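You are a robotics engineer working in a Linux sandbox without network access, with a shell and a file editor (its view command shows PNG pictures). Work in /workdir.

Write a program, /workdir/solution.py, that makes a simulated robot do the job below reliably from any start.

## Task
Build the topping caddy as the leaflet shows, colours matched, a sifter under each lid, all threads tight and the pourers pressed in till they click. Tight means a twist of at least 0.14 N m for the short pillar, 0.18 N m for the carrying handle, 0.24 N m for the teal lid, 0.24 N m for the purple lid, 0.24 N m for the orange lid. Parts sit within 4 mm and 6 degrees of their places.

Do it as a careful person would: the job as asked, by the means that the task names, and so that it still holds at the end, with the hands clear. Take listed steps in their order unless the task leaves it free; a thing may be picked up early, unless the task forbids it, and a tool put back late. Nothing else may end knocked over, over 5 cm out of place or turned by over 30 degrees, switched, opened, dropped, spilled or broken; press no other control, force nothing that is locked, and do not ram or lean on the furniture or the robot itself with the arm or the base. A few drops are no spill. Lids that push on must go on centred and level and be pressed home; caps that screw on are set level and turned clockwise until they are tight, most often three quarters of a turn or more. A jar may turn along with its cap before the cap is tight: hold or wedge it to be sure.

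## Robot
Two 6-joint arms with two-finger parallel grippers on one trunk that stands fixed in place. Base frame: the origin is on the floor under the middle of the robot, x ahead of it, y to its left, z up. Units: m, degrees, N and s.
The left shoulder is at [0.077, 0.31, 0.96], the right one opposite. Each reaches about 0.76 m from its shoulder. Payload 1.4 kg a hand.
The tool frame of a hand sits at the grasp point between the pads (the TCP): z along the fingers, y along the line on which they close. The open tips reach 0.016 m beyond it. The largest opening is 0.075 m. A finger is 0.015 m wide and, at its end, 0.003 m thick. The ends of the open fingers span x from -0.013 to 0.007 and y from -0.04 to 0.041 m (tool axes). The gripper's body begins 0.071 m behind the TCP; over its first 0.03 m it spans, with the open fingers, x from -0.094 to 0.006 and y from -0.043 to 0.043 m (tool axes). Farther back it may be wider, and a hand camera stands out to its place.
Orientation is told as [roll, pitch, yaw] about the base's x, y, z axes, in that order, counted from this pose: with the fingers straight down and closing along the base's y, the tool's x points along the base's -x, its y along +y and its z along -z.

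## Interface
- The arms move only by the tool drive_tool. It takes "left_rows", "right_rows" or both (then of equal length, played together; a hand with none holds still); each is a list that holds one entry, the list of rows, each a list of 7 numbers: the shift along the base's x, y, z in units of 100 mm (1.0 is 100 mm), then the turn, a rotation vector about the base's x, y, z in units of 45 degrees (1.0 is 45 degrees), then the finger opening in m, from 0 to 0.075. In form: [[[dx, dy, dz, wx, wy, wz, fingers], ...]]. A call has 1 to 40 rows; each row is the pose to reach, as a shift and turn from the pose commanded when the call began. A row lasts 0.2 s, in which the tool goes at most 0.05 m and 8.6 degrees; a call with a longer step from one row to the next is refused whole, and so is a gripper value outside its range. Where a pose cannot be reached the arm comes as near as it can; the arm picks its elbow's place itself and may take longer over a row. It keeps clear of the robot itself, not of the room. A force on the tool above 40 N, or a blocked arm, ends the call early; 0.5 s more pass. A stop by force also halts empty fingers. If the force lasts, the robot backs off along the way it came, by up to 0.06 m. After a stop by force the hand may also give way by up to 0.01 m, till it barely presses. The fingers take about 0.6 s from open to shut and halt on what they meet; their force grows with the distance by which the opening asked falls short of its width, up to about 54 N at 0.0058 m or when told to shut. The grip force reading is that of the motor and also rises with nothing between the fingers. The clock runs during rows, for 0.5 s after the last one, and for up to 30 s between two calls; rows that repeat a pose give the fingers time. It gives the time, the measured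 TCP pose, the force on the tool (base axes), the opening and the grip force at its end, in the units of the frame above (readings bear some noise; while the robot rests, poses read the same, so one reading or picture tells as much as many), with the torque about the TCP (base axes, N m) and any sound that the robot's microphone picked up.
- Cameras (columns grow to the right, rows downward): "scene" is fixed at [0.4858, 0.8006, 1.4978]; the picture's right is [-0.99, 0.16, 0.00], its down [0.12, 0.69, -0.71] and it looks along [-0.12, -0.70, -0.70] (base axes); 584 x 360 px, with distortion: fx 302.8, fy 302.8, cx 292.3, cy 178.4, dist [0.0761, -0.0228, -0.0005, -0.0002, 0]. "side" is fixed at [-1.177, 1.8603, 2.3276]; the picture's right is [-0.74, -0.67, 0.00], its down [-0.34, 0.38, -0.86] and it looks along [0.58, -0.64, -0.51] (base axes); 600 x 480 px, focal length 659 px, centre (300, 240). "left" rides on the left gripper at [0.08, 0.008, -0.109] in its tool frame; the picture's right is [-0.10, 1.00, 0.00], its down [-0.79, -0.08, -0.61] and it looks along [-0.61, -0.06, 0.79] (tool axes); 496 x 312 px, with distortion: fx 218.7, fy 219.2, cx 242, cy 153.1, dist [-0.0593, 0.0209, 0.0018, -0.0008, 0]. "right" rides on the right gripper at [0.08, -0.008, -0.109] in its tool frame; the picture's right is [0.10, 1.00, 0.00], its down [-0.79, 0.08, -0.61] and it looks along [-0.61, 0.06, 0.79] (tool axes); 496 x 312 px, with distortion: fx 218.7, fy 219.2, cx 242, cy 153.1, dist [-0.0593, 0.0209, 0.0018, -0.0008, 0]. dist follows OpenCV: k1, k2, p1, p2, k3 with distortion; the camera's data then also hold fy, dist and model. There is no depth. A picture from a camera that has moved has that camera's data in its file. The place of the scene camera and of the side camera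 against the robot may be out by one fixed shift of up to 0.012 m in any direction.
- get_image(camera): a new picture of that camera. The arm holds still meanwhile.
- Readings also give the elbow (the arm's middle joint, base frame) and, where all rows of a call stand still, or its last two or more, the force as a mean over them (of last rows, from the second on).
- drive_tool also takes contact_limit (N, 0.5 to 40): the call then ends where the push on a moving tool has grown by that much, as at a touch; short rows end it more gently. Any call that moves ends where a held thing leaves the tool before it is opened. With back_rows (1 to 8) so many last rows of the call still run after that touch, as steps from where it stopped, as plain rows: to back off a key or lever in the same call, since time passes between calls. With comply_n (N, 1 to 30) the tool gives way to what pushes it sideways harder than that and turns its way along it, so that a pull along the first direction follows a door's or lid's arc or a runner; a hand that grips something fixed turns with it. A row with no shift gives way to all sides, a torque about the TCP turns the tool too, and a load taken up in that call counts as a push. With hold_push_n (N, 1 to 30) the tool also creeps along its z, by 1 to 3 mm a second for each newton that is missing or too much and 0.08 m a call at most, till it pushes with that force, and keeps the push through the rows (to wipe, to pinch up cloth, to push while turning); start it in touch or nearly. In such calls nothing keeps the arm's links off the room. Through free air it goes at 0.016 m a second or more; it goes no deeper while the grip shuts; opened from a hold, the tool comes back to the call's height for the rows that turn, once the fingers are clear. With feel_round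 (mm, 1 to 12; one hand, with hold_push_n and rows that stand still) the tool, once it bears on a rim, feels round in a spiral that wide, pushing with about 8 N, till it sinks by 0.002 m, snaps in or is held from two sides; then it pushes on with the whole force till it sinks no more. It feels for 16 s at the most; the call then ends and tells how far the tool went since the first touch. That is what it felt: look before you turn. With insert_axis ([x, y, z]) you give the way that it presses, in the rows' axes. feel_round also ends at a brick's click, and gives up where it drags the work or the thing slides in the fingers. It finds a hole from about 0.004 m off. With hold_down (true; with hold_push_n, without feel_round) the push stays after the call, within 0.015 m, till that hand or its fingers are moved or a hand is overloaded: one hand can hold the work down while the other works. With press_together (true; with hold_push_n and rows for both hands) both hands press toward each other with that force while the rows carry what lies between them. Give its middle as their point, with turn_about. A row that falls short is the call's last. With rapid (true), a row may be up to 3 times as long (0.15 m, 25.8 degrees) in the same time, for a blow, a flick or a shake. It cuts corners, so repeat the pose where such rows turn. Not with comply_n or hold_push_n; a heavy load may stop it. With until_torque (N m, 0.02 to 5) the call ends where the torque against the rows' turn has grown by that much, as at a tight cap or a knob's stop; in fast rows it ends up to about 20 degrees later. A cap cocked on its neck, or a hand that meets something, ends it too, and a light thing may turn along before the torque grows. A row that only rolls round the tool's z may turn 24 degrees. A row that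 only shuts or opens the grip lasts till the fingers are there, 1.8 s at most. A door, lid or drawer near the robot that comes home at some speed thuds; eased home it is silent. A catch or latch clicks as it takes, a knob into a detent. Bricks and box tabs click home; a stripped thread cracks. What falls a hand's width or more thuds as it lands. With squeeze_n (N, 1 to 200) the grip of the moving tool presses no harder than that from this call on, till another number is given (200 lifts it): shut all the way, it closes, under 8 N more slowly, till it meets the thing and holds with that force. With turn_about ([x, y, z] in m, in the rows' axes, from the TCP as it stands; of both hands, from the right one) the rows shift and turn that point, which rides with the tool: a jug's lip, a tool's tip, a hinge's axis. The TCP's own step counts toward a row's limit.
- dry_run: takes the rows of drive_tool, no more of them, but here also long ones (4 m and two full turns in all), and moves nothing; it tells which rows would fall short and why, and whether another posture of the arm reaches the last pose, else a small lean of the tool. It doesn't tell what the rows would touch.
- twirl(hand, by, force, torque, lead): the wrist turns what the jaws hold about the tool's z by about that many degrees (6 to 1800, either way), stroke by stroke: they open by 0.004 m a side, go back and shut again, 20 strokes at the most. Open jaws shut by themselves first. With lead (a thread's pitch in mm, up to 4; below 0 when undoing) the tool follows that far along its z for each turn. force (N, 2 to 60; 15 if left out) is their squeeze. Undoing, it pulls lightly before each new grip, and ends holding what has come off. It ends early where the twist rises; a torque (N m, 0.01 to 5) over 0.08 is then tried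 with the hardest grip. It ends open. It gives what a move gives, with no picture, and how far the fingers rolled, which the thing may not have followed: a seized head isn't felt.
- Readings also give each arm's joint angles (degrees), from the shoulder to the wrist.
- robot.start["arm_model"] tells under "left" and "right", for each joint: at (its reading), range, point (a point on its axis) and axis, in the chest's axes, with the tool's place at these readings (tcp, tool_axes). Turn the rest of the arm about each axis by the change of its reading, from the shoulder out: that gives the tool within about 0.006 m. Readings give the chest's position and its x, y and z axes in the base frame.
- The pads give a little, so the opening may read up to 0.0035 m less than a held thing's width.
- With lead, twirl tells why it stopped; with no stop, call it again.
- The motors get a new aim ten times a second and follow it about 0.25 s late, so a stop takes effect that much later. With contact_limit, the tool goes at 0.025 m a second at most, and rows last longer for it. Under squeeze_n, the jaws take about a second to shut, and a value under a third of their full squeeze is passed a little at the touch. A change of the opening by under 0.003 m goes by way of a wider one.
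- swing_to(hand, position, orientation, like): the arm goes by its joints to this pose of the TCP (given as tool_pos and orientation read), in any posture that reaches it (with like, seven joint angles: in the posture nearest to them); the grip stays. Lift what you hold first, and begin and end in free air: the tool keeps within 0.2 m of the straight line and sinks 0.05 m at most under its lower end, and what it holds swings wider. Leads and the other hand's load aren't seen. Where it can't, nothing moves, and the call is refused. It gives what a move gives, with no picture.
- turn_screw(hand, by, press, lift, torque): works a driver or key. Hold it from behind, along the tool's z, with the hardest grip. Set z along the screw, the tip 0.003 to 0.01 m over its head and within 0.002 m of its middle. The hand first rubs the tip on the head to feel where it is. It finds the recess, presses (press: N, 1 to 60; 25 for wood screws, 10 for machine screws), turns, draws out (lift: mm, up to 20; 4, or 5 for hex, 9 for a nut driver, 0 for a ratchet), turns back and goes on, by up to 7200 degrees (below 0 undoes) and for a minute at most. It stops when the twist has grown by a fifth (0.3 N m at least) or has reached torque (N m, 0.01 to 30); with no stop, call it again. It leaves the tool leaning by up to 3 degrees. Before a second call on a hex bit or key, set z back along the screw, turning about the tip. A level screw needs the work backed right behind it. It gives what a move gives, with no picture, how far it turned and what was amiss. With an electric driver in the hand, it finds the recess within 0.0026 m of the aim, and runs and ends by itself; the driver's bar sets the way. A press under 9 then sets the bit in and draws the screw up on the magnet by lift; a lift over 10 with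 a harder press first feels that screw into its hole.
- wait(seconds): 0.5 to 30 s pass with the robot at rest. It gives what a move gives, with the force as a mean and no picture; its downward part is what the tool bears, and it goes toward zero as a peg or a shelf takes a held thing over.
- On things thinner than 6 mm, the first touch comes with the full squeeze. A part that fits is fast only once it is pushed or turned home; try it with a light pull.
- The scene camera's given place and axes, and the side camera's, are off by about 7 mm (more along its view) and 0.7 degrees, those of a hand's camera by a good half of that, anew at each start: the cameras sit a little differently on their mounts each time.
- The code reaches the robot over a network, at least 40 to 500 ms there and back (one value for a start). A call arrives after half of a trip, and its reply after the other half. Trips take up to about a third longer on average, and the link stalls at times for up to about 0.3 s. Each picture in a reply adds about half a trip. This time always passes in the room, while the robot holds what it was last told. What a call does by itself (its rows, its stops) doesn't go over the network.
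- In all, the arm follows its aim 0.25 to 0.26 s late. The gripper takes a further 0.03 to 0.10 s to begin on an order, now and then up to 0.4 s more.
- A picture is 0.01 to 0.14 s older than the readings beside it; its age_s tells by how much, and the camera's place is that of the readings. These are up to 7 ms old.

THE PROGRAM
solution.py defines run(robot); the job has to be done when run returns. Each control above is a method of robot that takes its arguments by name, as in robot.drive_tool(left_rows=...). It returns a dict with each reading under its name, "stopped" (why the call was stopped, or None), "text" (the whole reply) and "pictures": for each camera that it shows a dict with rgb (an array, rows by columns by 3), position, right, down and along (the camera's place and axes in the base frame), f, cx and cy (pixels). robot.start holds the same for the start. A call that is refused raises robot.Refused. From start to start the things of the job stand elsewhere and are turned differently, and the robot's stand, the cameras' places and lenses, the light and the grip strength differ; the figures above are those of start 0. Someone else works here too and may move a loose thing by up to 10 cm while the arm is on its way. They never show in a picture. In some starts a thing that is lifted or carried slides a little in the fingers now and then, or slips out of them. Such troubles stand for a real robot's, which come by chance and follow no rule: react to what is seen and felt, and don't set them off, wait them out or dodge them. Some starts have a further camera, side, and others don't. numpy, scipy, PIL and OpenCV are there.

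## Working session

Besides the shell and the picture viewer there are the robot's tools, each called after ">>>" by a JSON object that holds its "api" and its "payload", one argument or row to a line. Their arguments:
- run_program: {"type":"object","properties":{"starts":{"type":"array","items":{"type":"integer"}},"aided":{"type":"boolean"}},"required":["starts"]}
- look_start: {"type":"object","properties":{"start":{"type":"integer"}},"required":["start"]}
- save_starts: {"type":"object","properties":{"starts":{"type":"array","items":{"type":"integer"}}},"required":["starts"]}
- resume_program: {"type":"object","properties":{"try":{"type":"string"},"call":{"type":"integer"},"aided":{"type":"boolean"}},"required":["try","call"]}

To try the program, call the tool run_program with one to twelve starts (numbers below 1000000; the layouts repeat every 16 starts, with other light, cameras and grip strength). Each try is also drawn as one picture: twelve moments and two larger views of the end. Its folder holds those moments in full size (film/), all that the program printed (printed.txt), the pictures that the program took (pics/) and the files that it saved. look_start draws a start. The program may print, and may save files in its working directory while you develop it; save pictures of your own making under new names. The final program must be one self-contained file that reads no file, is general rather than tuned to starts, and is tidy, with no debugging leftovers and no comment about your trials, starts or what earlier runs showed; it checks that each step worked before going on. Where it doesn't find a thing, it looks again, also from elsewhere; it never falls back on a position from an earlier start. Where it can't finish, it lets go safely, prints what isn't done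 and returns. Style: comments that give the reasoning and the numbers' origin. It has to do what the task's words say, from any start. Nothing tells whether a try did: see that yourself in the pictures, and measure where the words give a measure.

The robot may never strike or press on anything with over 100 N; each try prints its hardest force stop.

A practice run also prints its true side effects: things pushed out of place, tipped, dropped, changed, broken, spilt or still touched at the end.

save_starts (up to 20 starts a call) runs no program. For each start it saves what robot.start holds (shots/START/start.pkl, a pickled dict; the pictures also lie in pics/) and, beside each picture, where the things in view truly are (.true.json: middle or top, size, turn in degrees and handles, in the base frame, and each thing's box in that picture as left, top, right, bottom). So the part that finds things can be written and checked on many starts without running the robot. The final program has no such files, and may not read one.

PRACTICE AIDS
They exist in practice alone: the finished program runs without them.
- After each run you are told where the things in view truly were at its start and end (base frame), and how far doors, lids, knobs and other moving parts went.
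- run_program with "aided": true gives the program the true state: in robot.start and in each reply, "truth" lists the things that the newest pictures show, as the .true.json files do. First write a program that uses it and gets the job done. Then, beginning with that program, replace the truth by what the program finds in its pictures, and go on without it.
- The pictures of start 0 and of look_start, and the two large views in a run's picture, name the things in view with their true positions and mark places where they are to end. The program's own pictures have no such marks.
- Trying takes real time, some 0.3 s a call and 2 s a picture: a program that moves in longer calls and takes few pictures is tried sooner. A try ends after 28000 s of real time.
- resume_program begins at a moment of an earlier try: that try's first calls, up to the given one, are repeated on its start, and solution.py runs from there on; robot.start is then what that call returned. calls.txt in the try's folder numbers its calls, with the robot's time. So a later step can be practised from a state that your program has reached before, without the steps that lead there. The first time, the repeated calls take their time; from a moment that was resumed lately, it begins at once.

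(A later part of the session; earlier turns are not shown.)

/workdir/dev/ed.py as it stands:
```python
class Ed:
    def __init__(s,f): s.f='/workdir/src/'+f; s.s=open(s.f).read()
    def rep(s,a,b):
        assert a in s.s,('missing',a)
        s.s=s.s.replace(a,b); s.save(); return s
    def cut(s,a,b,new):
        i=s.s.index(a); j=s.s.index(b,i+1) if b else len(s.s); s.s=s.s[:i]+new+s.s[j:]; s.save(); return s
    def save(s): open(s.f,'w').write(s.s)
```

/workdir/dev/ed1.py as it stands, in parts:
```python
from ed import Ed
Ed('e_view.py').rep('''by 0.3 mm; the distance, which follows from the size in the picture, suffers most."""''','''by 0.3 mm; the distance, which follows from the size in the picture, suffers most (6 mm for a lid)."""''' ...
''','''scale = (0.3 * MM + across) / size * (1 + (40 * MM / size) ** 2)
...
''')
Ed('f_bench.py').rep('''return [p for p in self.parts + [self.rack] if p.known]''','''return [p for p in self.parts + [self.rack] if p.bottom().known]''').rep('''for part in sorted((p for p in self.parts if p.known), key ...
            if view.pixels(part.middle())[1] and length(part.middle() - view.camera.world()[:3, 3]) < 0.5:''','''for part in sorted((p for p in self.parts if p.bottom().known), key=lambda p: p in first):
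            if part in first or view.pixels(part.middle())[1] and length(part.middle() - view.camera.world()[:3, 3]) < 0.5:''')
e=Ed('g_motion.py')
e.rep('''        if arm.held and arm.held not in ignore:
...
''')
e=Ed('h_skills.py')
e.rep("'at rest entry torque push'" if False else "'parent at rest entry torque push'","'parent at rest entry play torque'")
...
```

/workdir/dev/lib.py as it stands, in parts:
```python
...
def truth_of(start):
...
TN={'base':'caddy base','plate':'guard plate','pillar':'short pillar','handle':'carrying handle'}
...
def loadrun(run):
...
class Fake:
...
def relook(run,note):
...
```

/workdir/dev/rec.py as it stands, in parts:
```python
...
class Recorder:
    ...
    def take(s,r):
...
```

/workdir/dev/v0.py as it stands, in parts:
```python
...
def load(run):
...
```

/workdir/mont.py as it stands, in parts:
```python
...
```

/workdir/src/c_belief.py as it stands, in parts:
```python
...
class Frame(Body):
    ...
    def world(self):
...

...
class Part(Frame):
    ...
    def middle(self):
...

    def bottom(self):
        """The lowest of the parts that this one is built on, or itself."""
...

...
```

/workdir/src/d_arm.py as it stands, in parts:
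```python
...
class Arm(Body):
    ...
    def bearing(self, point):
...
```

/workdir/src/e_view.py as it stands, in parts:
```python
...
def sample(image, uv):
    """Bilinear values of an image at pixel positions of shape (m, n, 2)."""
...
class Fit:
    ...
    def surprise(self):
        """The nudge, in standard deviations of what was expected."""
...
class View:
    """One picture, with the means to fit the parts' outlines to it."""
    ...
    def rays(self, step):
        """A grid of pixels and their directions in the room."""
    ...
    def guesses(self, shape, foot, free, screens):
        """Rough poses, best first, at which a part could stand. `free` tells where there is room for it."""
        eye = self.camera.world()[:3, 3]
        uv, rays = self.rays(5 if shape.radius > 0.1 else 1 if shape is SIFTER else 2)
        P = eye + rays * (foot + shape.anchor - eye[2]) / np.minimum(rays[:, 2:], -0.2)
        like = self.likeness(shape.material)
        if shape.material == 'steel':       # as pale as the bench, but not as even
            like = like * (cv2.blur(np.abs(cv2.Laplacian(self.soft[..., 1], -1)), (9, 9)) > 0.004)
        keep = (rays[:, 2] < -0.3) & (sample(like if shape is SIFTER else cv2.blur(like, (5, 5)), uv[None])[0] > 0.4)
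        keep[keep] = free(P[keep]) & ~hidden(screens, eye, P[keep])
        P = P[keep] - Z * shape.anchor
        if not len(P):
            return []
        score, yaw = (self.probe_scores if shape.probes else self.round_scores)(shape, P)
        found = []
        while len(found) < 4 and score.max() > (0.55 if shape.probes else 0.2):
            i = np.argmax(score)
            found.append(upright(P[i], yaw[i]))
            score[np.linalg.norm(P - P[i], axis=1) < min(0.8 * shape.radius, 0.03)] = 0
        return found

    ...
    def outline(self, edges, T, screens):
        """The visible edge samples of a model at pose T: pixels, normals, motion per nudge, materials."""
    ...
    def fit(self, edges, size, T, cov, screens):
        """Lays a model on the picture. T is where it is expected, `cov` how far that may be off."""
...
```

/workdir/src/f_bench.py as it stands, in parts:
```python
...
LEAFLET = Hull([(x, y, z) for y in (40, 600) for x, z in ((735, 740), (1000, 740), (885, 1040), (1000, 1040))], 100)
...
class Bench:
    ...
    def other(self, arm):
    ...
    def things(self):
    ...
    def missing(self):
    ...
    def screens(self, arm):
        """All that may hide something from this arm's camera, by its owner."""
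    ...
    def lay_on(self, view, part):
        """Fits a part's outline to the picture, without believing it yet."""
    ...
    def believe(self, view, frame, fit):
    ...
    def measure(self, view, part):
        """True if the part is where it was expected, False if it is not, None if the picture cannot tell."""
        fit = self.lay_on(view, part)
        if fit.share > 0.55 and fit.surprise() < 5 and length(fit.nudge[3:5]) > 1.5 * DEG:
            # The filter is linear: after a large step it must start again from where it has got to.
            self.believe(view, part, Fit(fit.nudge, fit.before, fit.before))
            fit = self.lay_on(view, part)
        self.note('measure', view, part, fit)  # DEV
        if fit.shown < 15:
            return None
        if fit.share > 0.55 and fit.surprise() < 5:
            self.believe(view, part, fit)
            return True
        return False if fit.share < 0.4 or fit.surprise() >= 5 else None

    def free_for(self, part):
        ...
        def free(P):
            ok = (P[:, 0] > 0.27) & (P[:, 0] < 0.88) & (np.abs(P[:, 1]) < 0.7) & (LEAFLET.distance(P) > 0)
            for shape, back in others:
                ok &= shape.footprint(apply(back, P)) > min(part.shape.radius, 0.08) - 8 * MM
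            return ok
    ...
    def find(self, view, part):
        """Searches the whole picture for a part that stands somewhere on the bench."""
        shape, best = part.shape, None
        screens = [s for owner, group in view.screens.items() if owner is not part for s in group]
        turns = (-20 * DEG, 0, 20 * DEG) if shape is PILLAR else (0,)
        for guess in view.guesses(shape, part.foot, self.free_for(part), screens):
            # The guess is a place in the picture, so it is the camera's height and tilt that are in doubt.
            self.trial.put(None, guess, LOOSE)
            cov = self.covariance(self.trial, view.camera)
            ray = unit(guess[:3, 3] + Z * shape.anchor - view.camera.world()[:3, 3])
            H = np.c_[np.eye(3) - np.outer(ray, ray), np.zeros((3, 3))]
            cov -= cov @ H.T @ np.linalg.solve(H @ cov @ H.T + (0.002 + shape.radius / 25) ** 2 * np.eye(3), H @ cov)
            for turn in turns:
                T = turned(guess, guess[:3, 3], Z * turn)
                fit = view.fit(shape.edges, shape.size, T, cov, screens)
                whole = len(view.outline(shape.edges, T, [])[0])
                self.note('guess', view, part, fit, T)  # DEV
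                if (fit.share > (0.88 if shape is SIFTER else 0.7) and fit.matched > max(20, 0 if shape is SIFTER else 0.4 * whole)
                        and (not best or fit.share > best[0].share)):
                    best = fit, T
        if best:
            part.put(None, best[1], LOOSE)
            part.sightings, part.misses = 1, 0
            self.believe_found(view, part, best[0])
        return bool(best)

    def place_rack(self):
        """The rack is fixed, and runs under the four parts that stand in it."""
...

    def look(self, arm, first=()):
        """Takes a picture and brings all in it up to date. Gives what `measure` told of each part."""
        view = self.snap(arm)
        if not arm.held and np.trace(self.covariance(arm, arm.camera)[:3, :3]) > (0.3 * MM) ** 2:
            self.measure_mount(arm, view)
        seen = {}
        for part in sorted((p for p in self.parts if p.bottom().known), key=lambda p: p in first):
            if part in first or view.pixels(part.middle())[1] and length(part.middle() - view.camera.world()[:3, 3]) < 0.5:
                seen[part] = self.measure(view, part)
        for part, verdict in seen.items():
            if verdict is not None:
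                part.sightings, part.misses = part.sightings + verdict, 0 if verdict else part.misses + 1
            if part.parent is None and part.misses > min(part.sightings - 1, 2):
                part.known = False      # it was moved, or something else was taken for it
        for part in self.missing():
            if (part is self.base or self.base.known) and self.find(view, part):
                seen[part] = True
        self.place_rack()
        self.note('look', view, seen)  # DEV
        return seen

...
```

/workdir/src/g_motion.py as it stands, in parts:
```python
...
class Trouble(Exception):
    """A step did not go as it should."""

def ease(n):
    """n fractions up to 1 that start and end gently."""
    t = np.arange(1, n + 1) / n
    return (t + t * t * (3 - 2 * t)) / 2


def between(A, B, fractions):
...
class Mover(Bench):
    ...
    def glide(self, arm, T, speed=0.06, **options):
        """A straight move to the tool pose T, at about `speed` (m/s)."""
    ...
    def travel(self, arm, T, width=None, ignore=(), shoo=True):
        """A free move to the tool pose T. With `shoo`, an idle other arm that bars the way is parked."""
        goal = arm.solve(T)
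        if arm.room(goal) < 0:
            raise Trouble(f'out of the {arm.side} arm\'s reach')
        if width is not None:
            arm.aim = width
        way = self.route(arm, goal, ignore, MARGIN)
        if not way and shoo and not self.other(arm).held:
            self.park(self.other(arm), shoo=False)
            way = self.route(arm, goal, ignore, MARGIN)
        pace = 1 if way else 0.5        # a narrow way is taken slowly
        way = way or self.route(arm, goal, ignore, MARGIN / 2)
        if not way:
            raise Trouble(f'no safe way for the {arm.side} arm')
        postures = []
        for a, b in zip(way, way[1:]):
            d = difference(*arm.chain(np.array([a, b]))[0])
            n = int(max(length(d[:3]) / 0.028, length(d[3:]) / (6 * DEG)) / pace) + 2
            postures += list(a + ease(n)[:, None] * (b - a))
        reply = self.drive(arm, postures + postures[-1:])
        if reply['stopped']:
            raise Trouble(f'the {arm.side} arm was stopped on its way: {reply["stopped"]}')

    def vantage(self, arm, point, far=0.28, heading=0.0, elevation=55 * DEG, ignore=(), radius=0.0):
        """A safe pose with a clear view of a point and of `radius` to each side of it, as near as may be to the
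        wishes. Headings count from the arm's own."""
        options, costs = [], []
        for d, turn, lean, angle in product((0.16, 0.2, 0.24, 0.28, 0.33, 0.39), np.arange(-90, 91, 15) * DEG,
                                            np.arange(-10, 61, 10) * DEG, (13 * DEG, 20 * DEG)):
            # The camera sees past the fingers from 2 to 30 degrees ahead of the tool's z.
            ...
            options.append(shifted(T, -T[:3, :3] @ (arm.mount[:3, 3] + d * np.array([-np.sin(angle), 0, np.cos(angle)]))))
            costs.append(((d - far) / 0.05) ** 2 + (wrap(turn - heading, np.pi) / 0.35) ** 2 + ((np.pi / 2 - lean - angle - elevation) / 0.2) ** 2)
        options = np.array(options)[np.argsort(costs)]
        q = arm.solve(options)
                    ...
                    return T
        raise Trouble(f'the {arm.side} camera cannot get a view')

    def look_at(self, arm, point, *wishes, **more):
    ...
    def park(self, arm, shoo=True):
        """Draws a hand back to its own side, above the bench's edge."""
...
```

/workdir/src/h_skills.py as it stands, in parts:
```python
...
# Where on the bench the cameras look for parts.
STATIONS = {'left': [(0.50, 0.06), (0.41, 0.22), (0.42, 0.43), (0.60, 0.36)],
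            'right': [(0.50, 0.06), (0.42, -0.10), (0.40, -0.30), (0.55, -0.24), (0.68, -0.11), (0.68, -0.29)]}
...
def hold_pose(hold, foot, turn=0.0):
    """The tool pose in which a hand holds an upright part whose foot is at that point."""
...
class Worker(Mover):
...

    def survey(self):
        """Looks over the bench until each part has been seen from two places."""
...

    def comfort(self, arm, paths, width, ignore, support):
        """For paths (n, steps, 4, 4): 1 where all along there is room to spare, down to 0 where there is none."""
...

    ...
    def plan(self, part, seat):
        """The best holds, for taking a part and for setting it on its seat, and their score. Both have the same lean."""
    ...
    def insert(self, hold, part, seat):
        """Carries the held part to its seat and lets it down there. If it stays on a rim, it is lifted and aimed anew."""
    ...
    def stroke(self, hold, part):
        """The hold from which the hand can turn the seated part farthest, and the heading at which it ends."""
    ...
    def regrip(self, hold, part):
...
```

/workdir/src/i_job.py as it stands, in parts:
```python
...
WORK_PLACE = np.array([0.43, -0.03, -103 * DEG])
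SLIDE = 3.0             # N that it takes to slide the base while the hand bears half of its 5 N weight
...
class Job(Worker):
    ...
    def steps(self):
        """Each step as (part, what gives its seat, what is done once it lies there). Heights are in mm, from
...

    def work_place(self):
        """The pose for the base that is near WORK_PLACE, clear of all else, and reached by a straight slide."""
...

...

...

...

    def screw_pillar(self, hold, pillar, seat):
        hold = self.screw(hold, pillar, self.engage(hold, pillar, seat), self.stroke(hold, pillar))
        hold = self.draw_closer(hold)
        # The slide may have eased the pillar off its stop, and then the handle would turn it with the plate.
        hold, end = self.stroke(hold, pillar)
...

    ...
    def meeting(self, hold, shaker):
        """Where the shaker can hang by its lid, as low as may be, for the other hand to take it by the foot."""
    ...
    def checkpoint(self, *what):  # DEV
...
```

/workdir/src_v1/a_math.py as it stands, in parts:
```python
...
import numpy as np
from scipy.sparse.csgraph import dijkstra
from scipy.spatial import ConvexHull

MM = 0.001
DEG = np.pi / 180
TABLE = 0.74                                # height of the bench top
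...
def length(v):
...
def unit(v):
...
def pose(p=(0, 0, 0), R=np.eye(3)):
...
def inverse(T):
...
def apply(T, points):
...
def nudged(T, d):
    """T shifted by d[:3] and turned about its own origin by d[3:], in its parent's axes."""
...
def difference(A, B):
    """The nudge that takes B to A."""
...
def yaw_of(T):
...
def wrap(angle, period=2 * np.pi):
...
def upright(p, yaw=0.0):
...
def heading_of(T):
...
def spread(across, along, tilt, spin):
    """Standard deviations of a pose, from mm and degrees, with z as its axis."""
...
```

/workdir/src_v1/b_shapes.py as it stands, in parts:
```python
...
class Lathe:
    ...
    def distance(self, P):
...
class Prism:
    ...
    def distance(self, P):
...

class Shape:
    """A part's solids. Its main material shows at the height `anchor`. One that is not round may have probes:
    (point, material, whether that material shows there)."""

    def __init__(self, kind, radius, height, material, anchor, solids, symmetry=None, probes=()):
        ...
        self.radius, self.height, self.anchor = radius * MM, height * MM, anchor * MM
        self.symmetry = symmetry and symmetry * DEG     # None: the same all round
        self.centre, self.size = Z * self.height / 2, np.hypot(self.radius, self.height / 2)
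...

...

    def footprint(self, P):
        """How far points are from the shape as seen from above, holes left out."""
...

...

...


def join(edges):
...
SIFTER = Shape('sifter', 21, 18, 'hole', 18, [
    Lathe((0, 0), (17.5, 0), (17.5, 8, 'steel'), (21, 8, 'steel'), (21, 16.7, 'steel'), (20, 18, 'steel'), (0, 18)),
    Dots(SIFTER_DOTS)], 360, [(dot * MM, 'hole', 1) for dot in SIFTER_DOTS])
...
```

View /workdir/v/a.png

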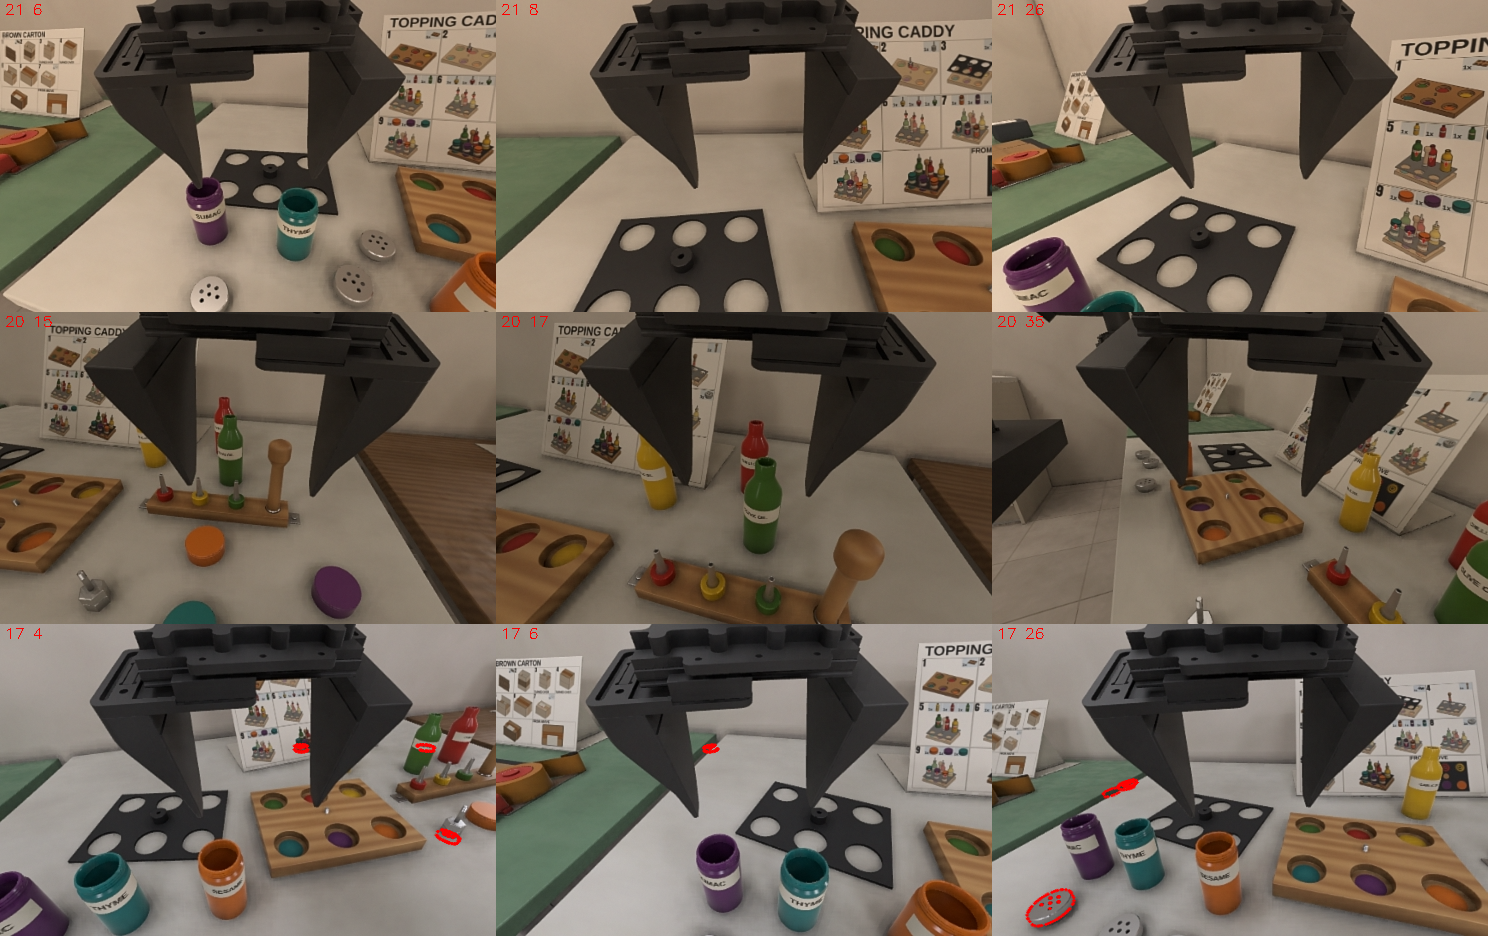

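```bash
cd /workdir/dev; cat > hue.py <<'E'
from lib import *
import sys
for run in sys.argv[1:]:
    acc={}
    def note(b,w,*a):
        if w!='look': return
        v=a[0]
        for p in b.things():
            if p.shape.material in PAINTS and p.sightings>1 and a[1].get(p):
                o=v.outline(p.shape.edges,p.world(),[s for k,g in v.screens.items() if k is not p for s in g]); k=o[3]==MATERIALS.index(p.shape.material)
                at=(o[0][k]-2.5*o[1][k])[None]
                if k.sum()>5: acc.setdefault((v.camera.parent.side[0],p.shape.material),[]).append(np.stack([sample(c,at)[0] for c in v.hsv],1))
    b,T=relook(run,note); out=[]
    for (s,m),x in sorted(acc.items(),key=lambda k:k[0][::-1]):
        x=np.vstack(x); h=wrap(x[:,0]-PAINTS[m][0],360)
        if len(x)>150: out.append('%s%s %+.0f~%.0f/%.2f'%(s,m[:3],np.median(h),np.median(np.abs(h-np.median(h))),np.percentile(x[:,1],30)))
    print(run[-2:],*out,flush=True)
E
(python3 hue.py 028_start{17,18,19,20,21,22} > /tmp/va.txt 2>&1 &  python3 hue.py 028_start{23,24,25,26,27,28} > /tmp/vb.txt 2>&1; wait); cat /tmp/va.txt /tmp/vb.txt
python3 - <<'E'
from lib import *
st,log=loadrun('028_start21'); w=[]
for i in (1,3,5):
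    pic=log[i][2]['pictures']['left']; v=View(pic,None,w); print(w[-1])
for (x,y) in ((205,225),(210,235),(195,205),(300,245)): print(pic['rgb'][311-y,495-x],[round(float(c[311-y,495-x]),2) for c in v.hsv])
E
```

```text
17 rgre +2~3/0.36 lora +1~1/0.63 rora +1~1/0.66 lpur -5~2/0.30 rpur -4~2/0.33 rred -1~1/0.60 ltea +3~1/0.42 lwoo +1~1/0.44 rwoo +0~1/0.41 ryel +1~1/0.68
18 rgre +0~3/0.43 rora +2~1/0.71 rred -0~1/0.63 ltea +1~1/0.43 lwoo +2~1/0.44 rwoo +1~1/0.43 ryel +0~1/0.69
19 rgre +1~2/0.44 lora -1~1/0.66 rora +2~1/0.67 rpur -4~1/0.33 rred -0~1/0.64 ltea +0~1/0.36 rtea +1~1/0.48 lwoo -1~1/0.45 rwoo +1~1/0.43 lyel -2~1/0.71 ryel +0~1/0.69
20 lgre +1~1/0.44 rgre -0~2/0.45 lora +1~1/0.65 rora +1~1/0.73 lpur -1~2/0.30 rpur -1~1/0.39 rred +0~1/0.69 ltea +2~1/0.41 lwoo +1~1/0.43 rwoo +0~1/0.46 lyel +0~1/0.71 ryel +0~1/0.74
21 lgre -4~3/0.46 rgre -3~3/0.41 lora +1~1/0.68 rora +1~1/0.68 lpur +6~6/0.13 rred +1~1/0.66 ltea +0~1/0.43 rtea +1~1/0.48 lwoo +1~1/0.45 rwoo +0~1/0.44 lyel +0~1/0.74 ryel +0~1/0.69
22 rgre -2~3/0.41 lora +1~1/0.66 rred +1~1/0.69 ltea +1~1/0.39 lwoo +0~1/0.45 rwoo +1~1/0.43 ryel +0~1/0.70
23 rgre -1~2/0.41 lora +1~1/0.65 rora +1~1/0.71 lpur -1~2/0.30 rred -1~1/0.64 ltea +2~1/0.37 lwoo -1~1/0.44 rwoo -0~1/0.43 ryel -0~1/0.70
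24 rgre -0~2/0.46 lora +1~1/0.67 rora +2~1/0.73 rpur -3~3/0.37 rred -0~1/0.66 ltea +2~1/0.44 lwoo -0~1/0.44 rwoo -0~1/0.44 lyel -1~1/0.73 ryel +0~1/0.71
25 rgre -0~3/0.40 lora -0~1/0.61 rora +1~1/0.69 lpur -3~1/0.30 rpur -2~2/0.32 rred -0~1/0.62 ltea +2~1/0.37 rtea +2~1/0.48 lwoo +1~1/0.42 rwoo +1~1/0.43 ryel +1~1/0.70
26 rgre +0~2/0.42 lora +1~1/0.63 rora +1~1/0.71 lpur -3~2/0.31 rred -0~1/0.65 ltea +1~1/0.41 rtea +2~1/0.44 lwoo +1~1/0.43 rwoo +1~1/0.43 lyel +0~1/0.70 ryel +1~1/0.70
27 rgre +3~2/0.41 lora +1~1/0.66 rred -1~1/0.66 lwoo -0~1/0.42 rwoo +1~1/0.44 ryel +1~1/0.72
28 rgre +3~2/0.41 lora +1~1/0.65 rora +2~1/0.69 lpur -1~1/0.28 rred -0~1/0.64 ltea +1~1/0.41 lwoo +1~1/0.42 rwoo +1~1/0.43 ryel +1~1/0.67
[194. 171. 146.]
[192. 169. 145.]
[193. 172. 149.]
[84 46 69] [290.84, 0.43, 0.46]
[77 42 62] [290.64, 0.42, 0.43]
[85 46 69] [289.75, 0.42, 0.49]
[43 85 75] [183.88, 0.56, 0.52]
```

```bash
cd /workdir/dev; cat > sv3.py <<'E'
from lib import *
import sys
acc={}
for run in sys.argv[1:]:
    rows=[]
    def note(b,w,*a):
        if w=='measure' and a[2].shown>=15: rows.append((a[1],a[1].world()[:2,3].copy(),a[2].share,a[2].shown))
    b,T=relook(run,note)
    for p,xy,sh,n in rows:
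        c=[t for t in T if t['name']==TN.get(p.name,'sifter insert' if 'sifter' in p.name else p.name)]
        ok=min(length(xy-t['centre'][:2]) for t in c)<.035 if c else xy[1]<-.1 and xy[0]<.5
        acc.setdefault((p.shape.kind,bool(ok)),[]).append(sh)
        if not ok: print(run[-2:],p.name,xy.round(2),'%.2f'%sh,n,end='; ')
print()
for k,v in sorted(acc.items()): print(k,len(v),np.percentile(v,[2,10,30,50,90]).round(2))
E
(python3 sv3.py 028_start{17,18,19,20,21,22} > /tmp/va.txt 2>&1 &  python3 sv3.py 028_start{23,24,25,26,27,28} > /tmp/vb.txt 2>&1; wait); cat /tmp/va.txt /tmp/vb.txt
```

```text
18 pillar [0.75 0.33] 0.63 38; 21 purple lid [0.46 0.5 ] 0.64 42; 21 purple lid [0.46 0.5 ] 0.69 39; 21 purple lid [0.46 0.5 ] 0.23 26; 21 pillar [0.74 0.19] 0.58 48; 21 pillar [0.74 0.19] 0.57 30; 21 pillar [0.74 0.19] 0.54 65; 21 purple lid [0.46 0.5 ] 0.69 45; 21 pillar [0.74 0.19] 0.58 33; 21 pillar [0.74 0.19] 0.67 30; 21 purple lid [0.46 0.5 ] 0.71 38; 21 purple lid [0.46 0.5 ] 0.36 22; 21 pillar [0.74 0.19] 0.48 64; 21 pillar [0.74 0.19] 0.36 36; 21 purple lid [0.46 0.5 ] 0.70 47; 21 pillar [0.74 0.19] 0.53 30; 
('base', True) 85 [0.78 0.89 0.96 0.97 0.99]
('cruet', True) 187 [0.77 0.86 0.92 0.95 1.  ]
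('handle', True) 37 [0.8  0.85 0.91 0.93 0.97]
('lid', False) 7 [0.25 0.31 0.59 0.69 0.71]
('lid', True) 68 [0.95 0.97 1.   1.   1.  ]
('pillar', False) 9 [0.38 0.46 0.54 0.57 0.64]
('pillar', True) 23 [0.74 0.78 0.86 0.88 1.  ]
('plate', True) 53 [0.86 0.98 0.99 1.   1.  ]
('pourer', True) 183 [0.74 0.82 0.88 0.92 0.97]
('shaker', True) 101 [0.69 0.77 0.86 0.92 0.99]
('sifter', True) 59 [0.46 0.83 1.   1.   1.  ]
23 sifter 1 [ 0.57 -0.5 ] 0.00 24; 23 pillar [0.84 0.04] 0.18 33; 23 pillar [0.87 0.  ] 0.83 30; 25 sifter 1 [ 0.53 -0.56] 0.17 24; 26 pillar [ 0.56 -0.4 ] 0.18 51; 26 sifter 3 [0.36 0.38] 0.29 24; 26 pillar [ 0.83 -0.01] 0.46 26; 26 pillar [ 0.83 -0.01] 0.26 35; 26 pillar [ 0.86 -0.02] 0.39 44; 28 purple lid [0.48 0.52] 0.05 42; 28 pillar [0.74 0.29] 0.54 39; 28 pillar [0.74 0.29] 0.47 40; 28 pillar [0.74 0.29] 0.76 38; 
('base', True) 76 [0.87 0.92 0.95 0.97 0.99]
('cruet', True) 163 [0.82 0.89 0.94 0.97 1.  ]
('handle', True) 28 [0.52 0.8  0.88 0.91 0.97]
('lid', False) 1 [0.05 0.05 0.05 0.05 0.05]
('lid', True) 54 [0.91 0.98 1.   1.   1.  ]
('pillar', False) 9 [0.18 0.18 0.31 0.46 0.78]
('pillar', True) 19 [0.64 0.66 0.73 0.84 0.94]
('plate', True) 49 [0.96 0.97 0.99 1.   1.  ]
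('pourer', True) 132 [0.71 0.84 0.9  0.94 0.97]
('shaker', True) 100 [0.65 0.74 0.84 0.89 0.98]
('sifter', False) 3 [0.01 0.03 0.1  0.17 0.27]
('sifter', True) 47 [0.35 0.86 1.   1.   1.  ]
```

```bash
cd /workdir/dev; cat > ed2.py <<'E'
from ed import Ed
e=Ed('b_shapes.py')
e.rep('''        self.symmetry = symmetry and''','''        self.sure = SURE.get(kind, 0.7)
        self.symmetry = symmetry and''')
e.rep('''class Shape:
''','''# The share of an outline that has to agree for a part to count as found. Plain outlines agree more easily.
SURE = {'lid': 0.85, 'sifter': 0.88, 'pillar': 0.72}


class Shape:
''')
e=Ed('e_view.py')
e.rep('''keep = (rays[:, 2] < -0.3) & (sample(''','''near = np.linalg.norm(P - eye, axis=1) < 0.25 + 5 * shape.size       # farther off it is too small to be sure of
        keep = near & (rays[:, 2] < -0.3) & (sample(''')
e=Ed('f_bench.py')
e.rep('''        fit = self.lay_on(view, part)
        if fit.share > 0.55 and fit.surprise() < 5 and length''','''        fit, enough = self.lay_on(view, part), part.shape.sure - 0.15
        if fit.share > enough and fit.surprise() < 5 and length''')
e.rep('''        if fit.share > 0.55 and fit.surprise() < 5:
            self.believe(view, part, fit)
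            return True
        return False if fit.share < 0.4 or''','''        if fit.share > enough and fit.surprise() < 5:
            self.believe(view, part, fit)
            return True
        return False if fit.share < enough - 0.15 or''')
e.rep('''(P[:, 0] < 0.88) & (np.abs(P[:, 1]) < 0.7) & (LEAFLET.distance(P) > 0)''','''(P[:, 0] < 0.81) & (np.abs(P[:, 1]) < 0.65) & (LEAFLET.distance(P) > 20 * MM)''')
e.rep('''fit.share > (0.88 if shape is SIFTER else 0.7) and''','''fit.share > shape.sure and''')
e.rep('''            if (part is self.base or self.base.known) and self.find(view, part):''','''            if all(p.known for p in self.lookalikes(part)) and self.find(view, part):''')
e.rep('''    def look(self, arm, first=()):''','''    def lookalikes(self, part):
        """The larger parts of which a piece could be taken for this one."""
        larger = [self.base] + [jars[c] for jars, tops in ((self.cruets, self.pourers), (self.shakers, self.lids))
                                for c in tops if tops[c] is part]
        return [p for p in larger if p is not part]

    def look(self, arm, first=()):''')
Ed('g_motion.py').rep('''((np.pi / 2 - lean - angle - elevation) / 0.2) ** 2)''','''((np.pi / 2 - lean - angle - elevation) / 0.2) ** 2
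                         + (angle < 15 * DEG))''')
e=Ed('h_skills.py')
e.cut('''STATIONS = ''','''Hold = ''','''STATIONS = {'left': [(0.50, 0.06), (0.39, 0.20), (0.39, 0.32), (0.40, 0.45), (0.58, 0.38)],
            'right': [(0.50, 0.06), (0.39, -0.10), (0.38, -0.22), (0.39, -0.33), (0.55, -0.26), (0.67, -0.12), (0.67, -0.28)]}
SIGHTS = np.array([(0, 58), (30, 48), (-30, 62), (50, 40), (-50, 40)]) * DEG     # heading and elevation, round by round

''')
e.cut('''    def survey(self):''','''    def comfort(''','''    def glance(self, arm, point, *wishes, **more):
        """Looks at a point, if the camera can get there."""
        try:
            return self.look_at(arm, point, *wishes, **more)
        except NoWay:
            return {}

    def nearer_arm(self, point):
        return self.left if point[1] > 0.03 else self.right

    def survey(self):
        """Looks over the bench until each part has been seen from two places. A part that got lost
        is looked for first where it was."""
        for turn, elevation in SIGHTS:
            for arm in self.arms:
                lost = [p.world()[:2, 3] for p in self.missing() if p.sightings and self.nearer_arm(p.middle()) is arm]
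                for x, y in lost:
                    if self.missing():
                        self.glance(arm, (x, y, TABLE + 0.03), 0.33, turn, elevation)
                self.confirm(arm, turn)
            for arm in self.arms:
                for x, y in STATIONS[arm.side]:
                    if self.missing():
                        self.glance(arm, (x, y, TABLE + 0.03), 0.28, turn, elevation)
                self.confirm(arm, turn)
            if all(p.known and p.sightings > 1 for p in self.parts):
                return
        raise Trouble('not found: ' + ', '.join(p.name for p in self.parts if not p.known or p.sightings < 2))

    def confirm(self, arm, turn):
        """Takes a closer look at the parts on this arm's side that have been seen only once."""
        for part in self.parts:
            if part.known and part.sightings < 2 and self.nearer_arm(part.middle()) is arm:
                if not self.glance(arm, part.middle(), 0.2 + part.shape.size / 2, turn + 15 * DEG, ignore=[part]).get(part):
                    part.known = False
        self.park(arm)

''')
e=Ed('g_motion.py')
e.rep('''def ease(n):''','''class NoWay(Trouble):
    """An arm cannot get there."""


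def ease(n):''')
e.rep("raise Trouble(f'out of the","raise NoWay(f'out of the").rep("raise Trouble(f'no safe way","raise NoWay(f'no safe way").rep("raise Trouble(f'the {arm.side} camera","raise NoWay(f'the {arm.side} camera")
E
PYTHONPATH=. python3 ed2.py
cat > virt.py <<'E'
# virtual execution of the plan on the true layouts
from lib import *
import sys,time
def setup(n):
    s0=pickle.load(open('/workdir/shots/0/start.pkl','rb')); r=Fake(); r.start=s0; b=Job(r); truth=truth_of(n); sift=[t for t in truth if t['name']=='sifter insert']
    f=glob.glob(f'/workdir/runs/028_start{n+16}/ck_survey.pkl') or glob.glob('/workdir/runs/009_start0/ck_survey.pkl'); old=pickle.load(open(f[0],'rb'))
    off=np.array([t for t in truth if t['name']=='carrying handle'][0]['centre'])-old.handle.world()[:3,3]
    for p,o in zip(b.parts,old.parts):
        c=[t for t in truth if t['name']==TN.get(p.name,p.name)]
        t=c[0] if c else (sift.pop() if 'sifter' in p.name and sift else None)
        if t is None: t=dict(centre=o.world()[:3,3]+off if o.world()[1,3]<0 else [.4,-.33],yaw=0)
        p.local=upright([*t['centre'][:2],p.foot],t['yaw']*DEG)
        p.known=True; p.sightings=3
    b.place_rack(); return b
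if __name__=='__main__':
  for n in map(int,sys.argv[1:]):
    b=setup(n); t0=time.time(); out=[]; print(n,'lids',*[(p.world()[:2,3]*100).round().astype(int) for p in b.lids.values()],end=' ')
    for part,seat,fin in b.steps():
        seat=seat(); s,take,give=b.plan(part,seat)
        o='%s%s %.1f'%(part.name[0] if ' ' in part.name else '',part.shape.kind[:3],s)+(' %s%d'%(take.arm.side[0].upper(),take.lean/DEG) if s else ' XXX')
        part.parent,part.local,part.seat=seat.parent,pose(seat.at),seat
        if part is b.pillar:
            T=b.work_place(); b.base.local=T; o+=' (%.2f %.2f %.0f)'%(*T[:2,3],yaw_of(T)/DEG); s=.1
        if part.shape.kind=='lid' and s:
            try:
                h,e=b.stroke(give,part); o+=' s%d/%d'%(h.lean/DEG,(h.heading-e)/DEG); M=[]
                b.note=lambda w,*a: w=='meeting' and M.append(' M%.1f %s %d %d'%(a[0],(a[1].foot*100).round().astype(int),a[1].heading/DEG,a[1].lean/DEG))
                b.meeting(h,seat.parent); o+=M[0]
            except Trouble as x: o+=str(x)
            s=.1
        if s<.65: out.append(o)
    print(' | '.join(out),flush=True)
E
(python3 virt.py 0 1 2 3 4 5 6  > /tmp/va.txt 2>&1 &  python3 virt.py 7 8 9 10 11 12 > /tmp/vb.txt 2>&1; wait); cat /tmp/va.txt /tmp/vb.txt
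```

```text
0 lids [ 46 -18] [ 42 -29] [ 35 -19] pil 1.0 L22 (0.41 0.02 -103) | plid 0.6 R45 s59/90 M0.5 [33 -5 94] -100 85 | olid 0.9 R37 s37/135 M0.5 [33 -5 94] -100 85 | tlid 0.9 L37 s37/135 M0.8 [33  0 90] 90 85
1 lids [ 44 -19] [ 43 -35] [ 35 -26] pil 1.0 L22 (0.41 0.02 -103) | plid 0.6 R45 s59/90 M0.5 [33 -5 94] -100 85 | olid 0.9 R37 s37/135 M0.5 [33 -5 94] -100 85 | tlid 0.9 L37 s37/135 M0.8 [33  0 90] 90 85
2 lids [ 42 -14] [ 42 -38] [ 37 -22] pil 1.0 L22 (0.43 0.03 -106) | rpou 0.5 R45 | plid 0.6 R45 s52/82 M0.9 [33  0 90] -90 85 | olid 0.9 R37 s37/135 M0.9 [33  0 90] -90 85 | tlid 0.9 L37 s37/135 M0.8 [33  0 90] 90 85
3 lids [ 45 -16] [ 40 -36] [ 36 -23] pil 1.0 L29 (0.48 0.04 -99) | rpou 0.5 R52 | plid 0.6 R45 s59/97 M0.9 [33  0 87] -90 85 | olid 0.9 R37 s37/135 M1.0 [33 -5 87] -90 85 | tlid 0.9 L37 s37/135 M1.0 [33 12 84] 90 85
4 lids [ 46 -23] [ 41 -40] [ 35 -24] pil 1.0 L22 (0.42 0.01 -107) | plid 0.6 R45 s52/82 M0.9 [33  0 90] -90 85 | olid 0.9 R37 s37/135 M0.9 [33  0 90] -90 85 | tlid 0.9 L37 s37/135 M0.8 [33  0 90] 90 85
5 lids [ 44 -15] [ 40 -33] [ 35 -17] pil 1.0 L29 (0.55 0.11 -94) | rcru 0.5 R75 | rpou 0.2 L37 | gpou 0.1 L52 | plid 0.4 R45 s59/82 M0.9 [33  0 87] -90 85 | olid 0.9 R37 s37/120 M1.0 [36 -5 84] -90 85 | tlid 0.9 L37 s37/135 M1.0 [36 12 87] 100 90
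6 lids [ 43 -17] [ 35 -26] [ 47 -31] pil 1.0 L22 (0.42 0.02 -107) | plid 0.8 L45 s59/127 M0.8 [33  0 90] 90 85 | olid 0.9 R37 s37/135 M0.8 [33  0 90] -90 85 | tlid 0.8 R22 s22/82 M0.5 [33  0 90] -90 85
7 lids [ 46 -16] [ 37 -26] [ 47 -27] pil 1.0 L29 (0.43 0.04 -107) | plid 0.7 L45 s59/127 M0.8 [33  0 90] 90 85 | olid 0.9 R37 s37/135 M0.9 [33  0 90] -90 85 | tlid 0.5 R45 s52/60 M0.9 [33  0 90] -90 85
8 lids [ 43 -21] [ 44 -41] [ 34 -19] pil 1.0 L22 (0.41 0.00 -110) | plid 0.7 R45 s59/90 M0.8 [33  0 90] -90 85 | olid 0.9 R37 s37/135 M0.9 [33  0 90] -90 85 | tlid 0.9 L37 s37/135 M0.8 [33  0 90] 90 85
9 lids [ 46 -29] [ 36 -41] [ 37 -26] pil 1.0 L29 (0.44 -0.01 -103) | plid 0.7 R45 s52/90 M0.9 [33  0 87] -90 85 | olid 0.9 R37 s37/135 M0.9 [33  0 90] -90 85 | tlid 0.9 R22 s22/90 M0.6 [33  0 87] -90 85
10 lids [ 43 -23] [ 42 -43] [ 41 -32] pil 1.0 L29 (0.42 -0.02 -103) | plid 0.7 R45 s59/97 M0.8 [33  0 90] -90 85 | olid 0.9 R37 s37/135 M0.9 [33  0 90] -90 85 | tlid 0.9 R22 s22/90 M0.6 [33 -5 90] -90 85
11 lids [ 36 -18] [ 40 -39] [ 44 -26] pil 1.0 L22 (0.41 0.02 -103) | rcru 0.6 R75 | plid 0.6 R45 s59/90 M0.5 [33 -5 94] -100 85 | olid 0.9 R37 s37/135 M0.5 [33 -5 94] -100 85 | tlid 0.9 R22 s22/90 M0.5 [33  0 90] -90 85
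12 lids [ 41 -12] [ 46 -38] [ 42 -27] pil 1.0 L22 (0.44 0.04 -103) | rpou 0.6 R52 | plid 0.6 R45 s59/90 M0.8 [33  0 90] -90 85 | olid 0.9 R37 s37/135 M0.9 [33  0 90] -90 85 | tlid 0.6 R37 s37/52 M0.9 [33  0 90] -90 85
```

```bash
cd /workdir/dev; cat > ed3.py <<'E'
from ed import Ed
e=Ed('i_job.py')
e.cut('''    def work_place(self):''','''    def screw_pillar(''','''    def way_to_work(self):
        """Poses over which the base slides to a place near WORK_PLACE that is clear of all else."""
        now = self.base.world()
        others = np.vstack([apply(p.world(), p.shape.skin) for p in self.things() if p.bottom() is not self.base])
        others = others[np.linalg.norm(others[:, :2] - WORK_PLACE[:2], axis=1) < 0.35]

        def gap(T):
            return BASE.footprint(apply(inverse(T), others)).min(initial=FAR)

        options = []
        for offset in product(np.arange(-30, 101, 10) * MM, np.arange(-40, 111, 10) * MM, np.arange(-16, 13, 4) * DEG):
            x, y, yaw = WORK_PLACE + offset
            # Turned counter-clockwise by its pillar, the base would come unscrewed.
            yaw = yaw_of(now) + min(wrap(yaw - yaw_of(now)), 0)
            T = upright([x, y, TABLE], yaw)
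            miss = wrap(np.array([x, y, yaw]) - WORK_PLACE) / [25 * MM, 35 * MM, 12 * DEG]
            options.append((miss @ miss + (max(22 * MM - gap(T), 0) / (9 * MM)) ** 2, T))
        need = min(gap(now) - MM, 9 * MM)
        for _, T in sorted(options, key=lambda option: option[0]):
            # Straight, or with the turn or one direction ahead of the rest.
            for shares in ((1, 1, 1), (0.4, 0.4, 1), (0.7, 0.2, 1), (0.2, 0.7, 1), (1, 0.3, 0.5), (0.3, 1, 0.5)):
                via = nudged(now, difference(T, now) * np.repeat(shares, (1, 1, 4)))
                if all(gap(S) > need for a, b in ((via, T), (now, via)) for S in between(a, b, np.linspace(1, 0.1, 10))):
                    return [T] if min(shares) == 1 else [via, T]
        return []

    def slide(self, hold, goal):
        """Slides the base by its pillar, checking by sight how far it has come."""
        arm = hold.arm
        turn = wrap(yaw_of(goal) - yaw_of(self.base.world()))
        feet = apply(self.base.world(), self.pillar.seat.at), apply(goal, self.pillar.seat.at)
        holds = [hold._replace(lean=lean, heading=arm.bearing(feet[0]) + t) for lean in LEANS[:8] for t in TURNS]
        paths = np.array([between(hold_pose(h, feet[0]), hold_pose(h, feet[1], turn), np.linspace(0, 1, 4)) for h in holds])
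        score = self.comfort(arm, paths, hold.grip.width, [self.other(arm), self.base, self.pillar], None)
        hold = holds[np.argmax(score - [0.2 * abs(h.lean - hold.lean) + 0.1 * abs(wrap(h.heading - hold.heading)) for h in holds])]
        if score.max() <= 0:
            raise NoWay('the hand cannot slide the base')
        self.regrip(hold, self.pillar)
        for _ in range(4):
            base, before = self.base.world(), arm.world()
            d = difference(goal, base)
            self.note('drag', d)  # DEV
            if length(d[:2]) < 4 * MM and d[5] > -3 * DEG:
                break
            d[2:] = 0, 0, 0, min(d[5], 0)
            # Sliding and turning share the friction, which acts about 80 mm from the middle.
            way = unit(np.r_[d[:2], 0.08 * d[5]]) * SLIDE
            self.glide(arm, nudged(base, d) @ inverse(base) @ before, 0.04, wrench=np.r_[way[:2], 2.5, 0, 0, 0.08 * way[2]])
            self.glide(arm, arm.world(), wrench=np.zeros(6))
            moved = arm.world() @ inverse(before) @ base
            middle = apply(moved, self.pillar.seat.at + Z * hold.grip.height)
            self.base.put(None, upright(np.r_[middle[:2], TABLE], yaw_of(moved)), spread(3, 0.3, 0.2, 3))
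            if not self.look(arm, [self.base]).get(self.base):
                raise Trouble('the base did not follow the hand')
        return hold._replace(heading=heading_of(arm.world()))

''')
e.rep('''        hold = self.draw_closer(hold)
''','''        self.checkpoint('tight', hold)  # DEV
        return self.draw_closer(hold, pillar)

    def draw_closer(self, hold, pillar):
        for goal in self.way_to_work():
            hold = self.slide(hold, goal)
''')
E
PYTHONPATH=. python3 ed3.py; sed -i 's/T=b.work_place(); b.base.local=T;/W=b.way_to_work(); T=W[-1]; o+=str(len(W)); b.base.local=T;/' virt.py
(time python3 virt.py 3 5  > /tmp/va.txt 2>&1 &  python3 virt.py 2 12 > /tmp/vb.txt 2>&1; wait); cat /tmp/va.txt /tmp/vb.txt
```

```text
3 lids [ 45 -16] [ 40 -36] [ 36 -23] pil 1.0 L292 (0.45 0.05 -119) | plid 0.4 R45 s59/75 M0.8 [33  0 90] -90 85 | olid 0.9 R37 s37/135 M0.9 [33  0 87] -90 85 | tlid 0.9 L37 s37/135 M0.8 [33  0 90] 90 85
5 lids [ 44 -15] [ 40 -33] [ 35 -17] Traceback (most recent call last):
  File "/workdir/dev/virt.py", line 23, in <module>
    W=b.way_to_work(); T=W[-1]; o+=str(len(W)); b.base.local=T; o+=' (%.2f %.2f %.0f)'%(*T[:2,3],yaw_of(T)/DEG); s=.1
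                         ~^^^^
IndexError: list index out of range
2 lids [ 42 -14] [ 42 -38] [ 37 -22] pil 1.0 L222 (0.44 0.02 -106) | rpou 0.5 R45 | plid 0.6 R45 s59/90 M0.8 [33  0 90] -90 85 | olid 0.9 R37 s37/135 M0.9 [33  0 87] -90 85 | tlid 0.9 L37 s37/135 M0.8 [33  0 90] 90 85
12 lids [ 41 -12] [ 46 -38] [ 42 -27] pil 1.0 L221 (0.44 0.04 -103) | rpou 0.6 R52 | plid 0.6 R45 s59/90 M0.8 [33  0 90] -90 85 | olid 0.9 R37 s37/135 M0.9 [33  0 90] -90 85 | tlid 0.6 R37 s37/52 M0.9 [33  0 90] -90 85
real	0m17.915s
user	0m17.323s
sys	0m0.152s
```

```bash
cd /workdir/dev; cat > ed4.py <<'E'
from ed import Ed
Ed('a_math.py').rep('''from scipy.sparse.csgraph import dijkstra
from scipy.spatial import ConvexHull
''','''from scipy.sparse import csr_matrix
from scipy.sparse.csgraph import dijkstra
from scipy.spatial import ConvexHull, KDTree
''')
e=Ed('i_job.py')
e.cut('''    def way_to_work(self):''','''    def slide(''','''    def base_gaps(self, places):
        """For places (x, y, turn) of the base, how far it would be from all else."""
        others = np.vstack([apply(p.world(), p.shape.skin) for p in self.things() if p.bottom() is not self.base])
        others = np.unique(np.round(others[:, :2] / (4 * MM)), axis=0) * 4 * MM @ [1, 1j]
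        gaps = []
        for x, y, turn in places:
            local = (others - complex(x, y)) * np.exp(-1j * turn)
            gaps.append(np.hypot(*np.maximum(np.abs([local.real, local.imag]) - BOARD[0, :, None] * MM, 0)).min())
        return np.array(gaps)

    def way_to_work(self):
        """Poses over which the base slides, clear of all else, to a place near WORK_PLACE."""
        now = np.r_[self.base.world()[:2, 3], WORK_PLACE[2] + wrap(yaw_of(self.base.world()) - WORK_PLACE[2])]
        step = np.array([10 * MM, 10 * MM, 4 * DEG])
        low, high = np.minimum(now, WORK_PLACE) - step * [3, 4, 5], np.maximum(now, WORK_PLACE) + step * [3, 4, 9]
        places = np.array([now, *product(*map(np.arange, low, high, step))])
        gaps = self.base_gaps(places)
        free = gaps >= min(gaps[0], 7 * MM)
        places, gaps = places[free], gaps[free]
        a, b = KDTree(places / step).query_pairs(1.8, output_type='ndarray').T
        cost = np.linalg.norm((places[a] - places[b]) / step, axis=1) * (1 + (20 * MM / (np.minimum(gaps[a], gaps[b]) + MM)) ** 2)
        far, before = dijkstra(csr_matrix((cost, (a, b)), (len(places),) * 2), directed=False, indices=0, return_predecessors=True)
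        miss = (((places - WORK_PLACE) / [25 * MM, 35 * MM, 12 * DEG]) ** 2).sum(1)
        path = [np.argmin(miss + (np.maximum(22 * MM - gaps, 0) / (9 * MM)) ** 2 + 0.005 * far)]
        while path[0]:
            path.insert(0, before[path[0]])
        way = []
        while len(path) > 1:        # each leg goes straight as far as that is about as safe
            leg = next(n for n in range(len(path) - 1, 0, -1) if n == 1 or self.base_gaps(
                np.linspace(places[path[0]], places[path[n]], n + 1)).min() > min(gaps[path[:n + 1]].min() - 2 * MM, 14 * MM))
            path = path[leg:]
            way.append(upright(np.r_[places[path[0], :2], TABLE], places[path[0], 2]))
        return way

''')
e.rep('''and d[5] > -3 * DEG:
                break
            d[2:] = 0, 0, 0, min(d[5], 0)
''','''and abs(d[5]) < 3 * DEG:
                break
            d[2:5] = 0
''')
E
PYTHONPATH=. python3 ed4.py; cat > v2.py <<'E'
from virt import *
for n in range(13):
    b=setup(n); b.pillar.parent=b.base; b.pillar.local=pose(Z*.024); t=time.time(); W=b.way_to_work()
    print(n,'%.1fs'%(time.time()-t),*['(%.2f %.2f %.0f g%.0f)'%(*T[:2,3],yaw_of(T)/DEG,b.base_gaps([[*T[:2,3],yaw_of(T)]])[0]/MM) for T in [b.base.world()]+W])
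E
python3 v2.py
```

```text
0 0.1s (0.48 0.06 -89 g39) (0.42 0.04 -99 g27) (0.42 -0.01 -99 g20)
1 0.1s (0.51 0.07 -94 g38) (0.42 0.05 -103 g37) (0.42 -0.02 -103 g21)
2 0.1s (0.50 0.07 -106 g30) (0.43 0.05 -106 g34) (0.43 0.02 -102 g14)
3 0.2s (0.54 0.06 -96 g30) (0.48 0.07 -111 g18) (0.46 0.05 -115 g18) (0.45 0.02 -111 g14) (0.44 0.01 -107 g10) (0.42 0.01 -99 g21)
4 0.1s (0.48 0.08 -89 g30) (0.43 0.04 -103 g25) (0.42 -0.02 -103 g22)
5 0.2s (0.55 0.11 -94 g31) (0.50 0.11 -123 g10) (0.43 0.03 -115 g16) (0.42 0.02 -103 g20)
6 0.1s (0.51 0.08 -94 g47) (0.42 0.04 -99 g27) (0.42 -0.01 -99 g18)
7 0.1s (0.54 0.07 -107 g35) (0.44 0.06 -107 g27) (0.43 0.01 -103 g19)
8 0.1s (0.49 0.07 -110 g25) (0.44 0.05 -110 g32) (0.42 -0.03 -106 g21)
9 0.1s (0.54 0.01 -87 g28) (0.46 0.01 -103 g21) (0.44 -0.01 -107 g20) (0.43 -0.04 -107 g19)
10 0.1s (0.53 0.03 -102 g45) (0.43 0.00 -103 g29) (0.43 -0.03 -103 g21)
11 0.1s (0.51 0.07 -99 g36) (0.42 0.05 -103 g37) (0.42 -0.02 -103 g22)
12 0.1s (0.48 0.07 -79 g35) (0.44 0.05 -103 g19) (0.44 0.04 -103 g15)
```

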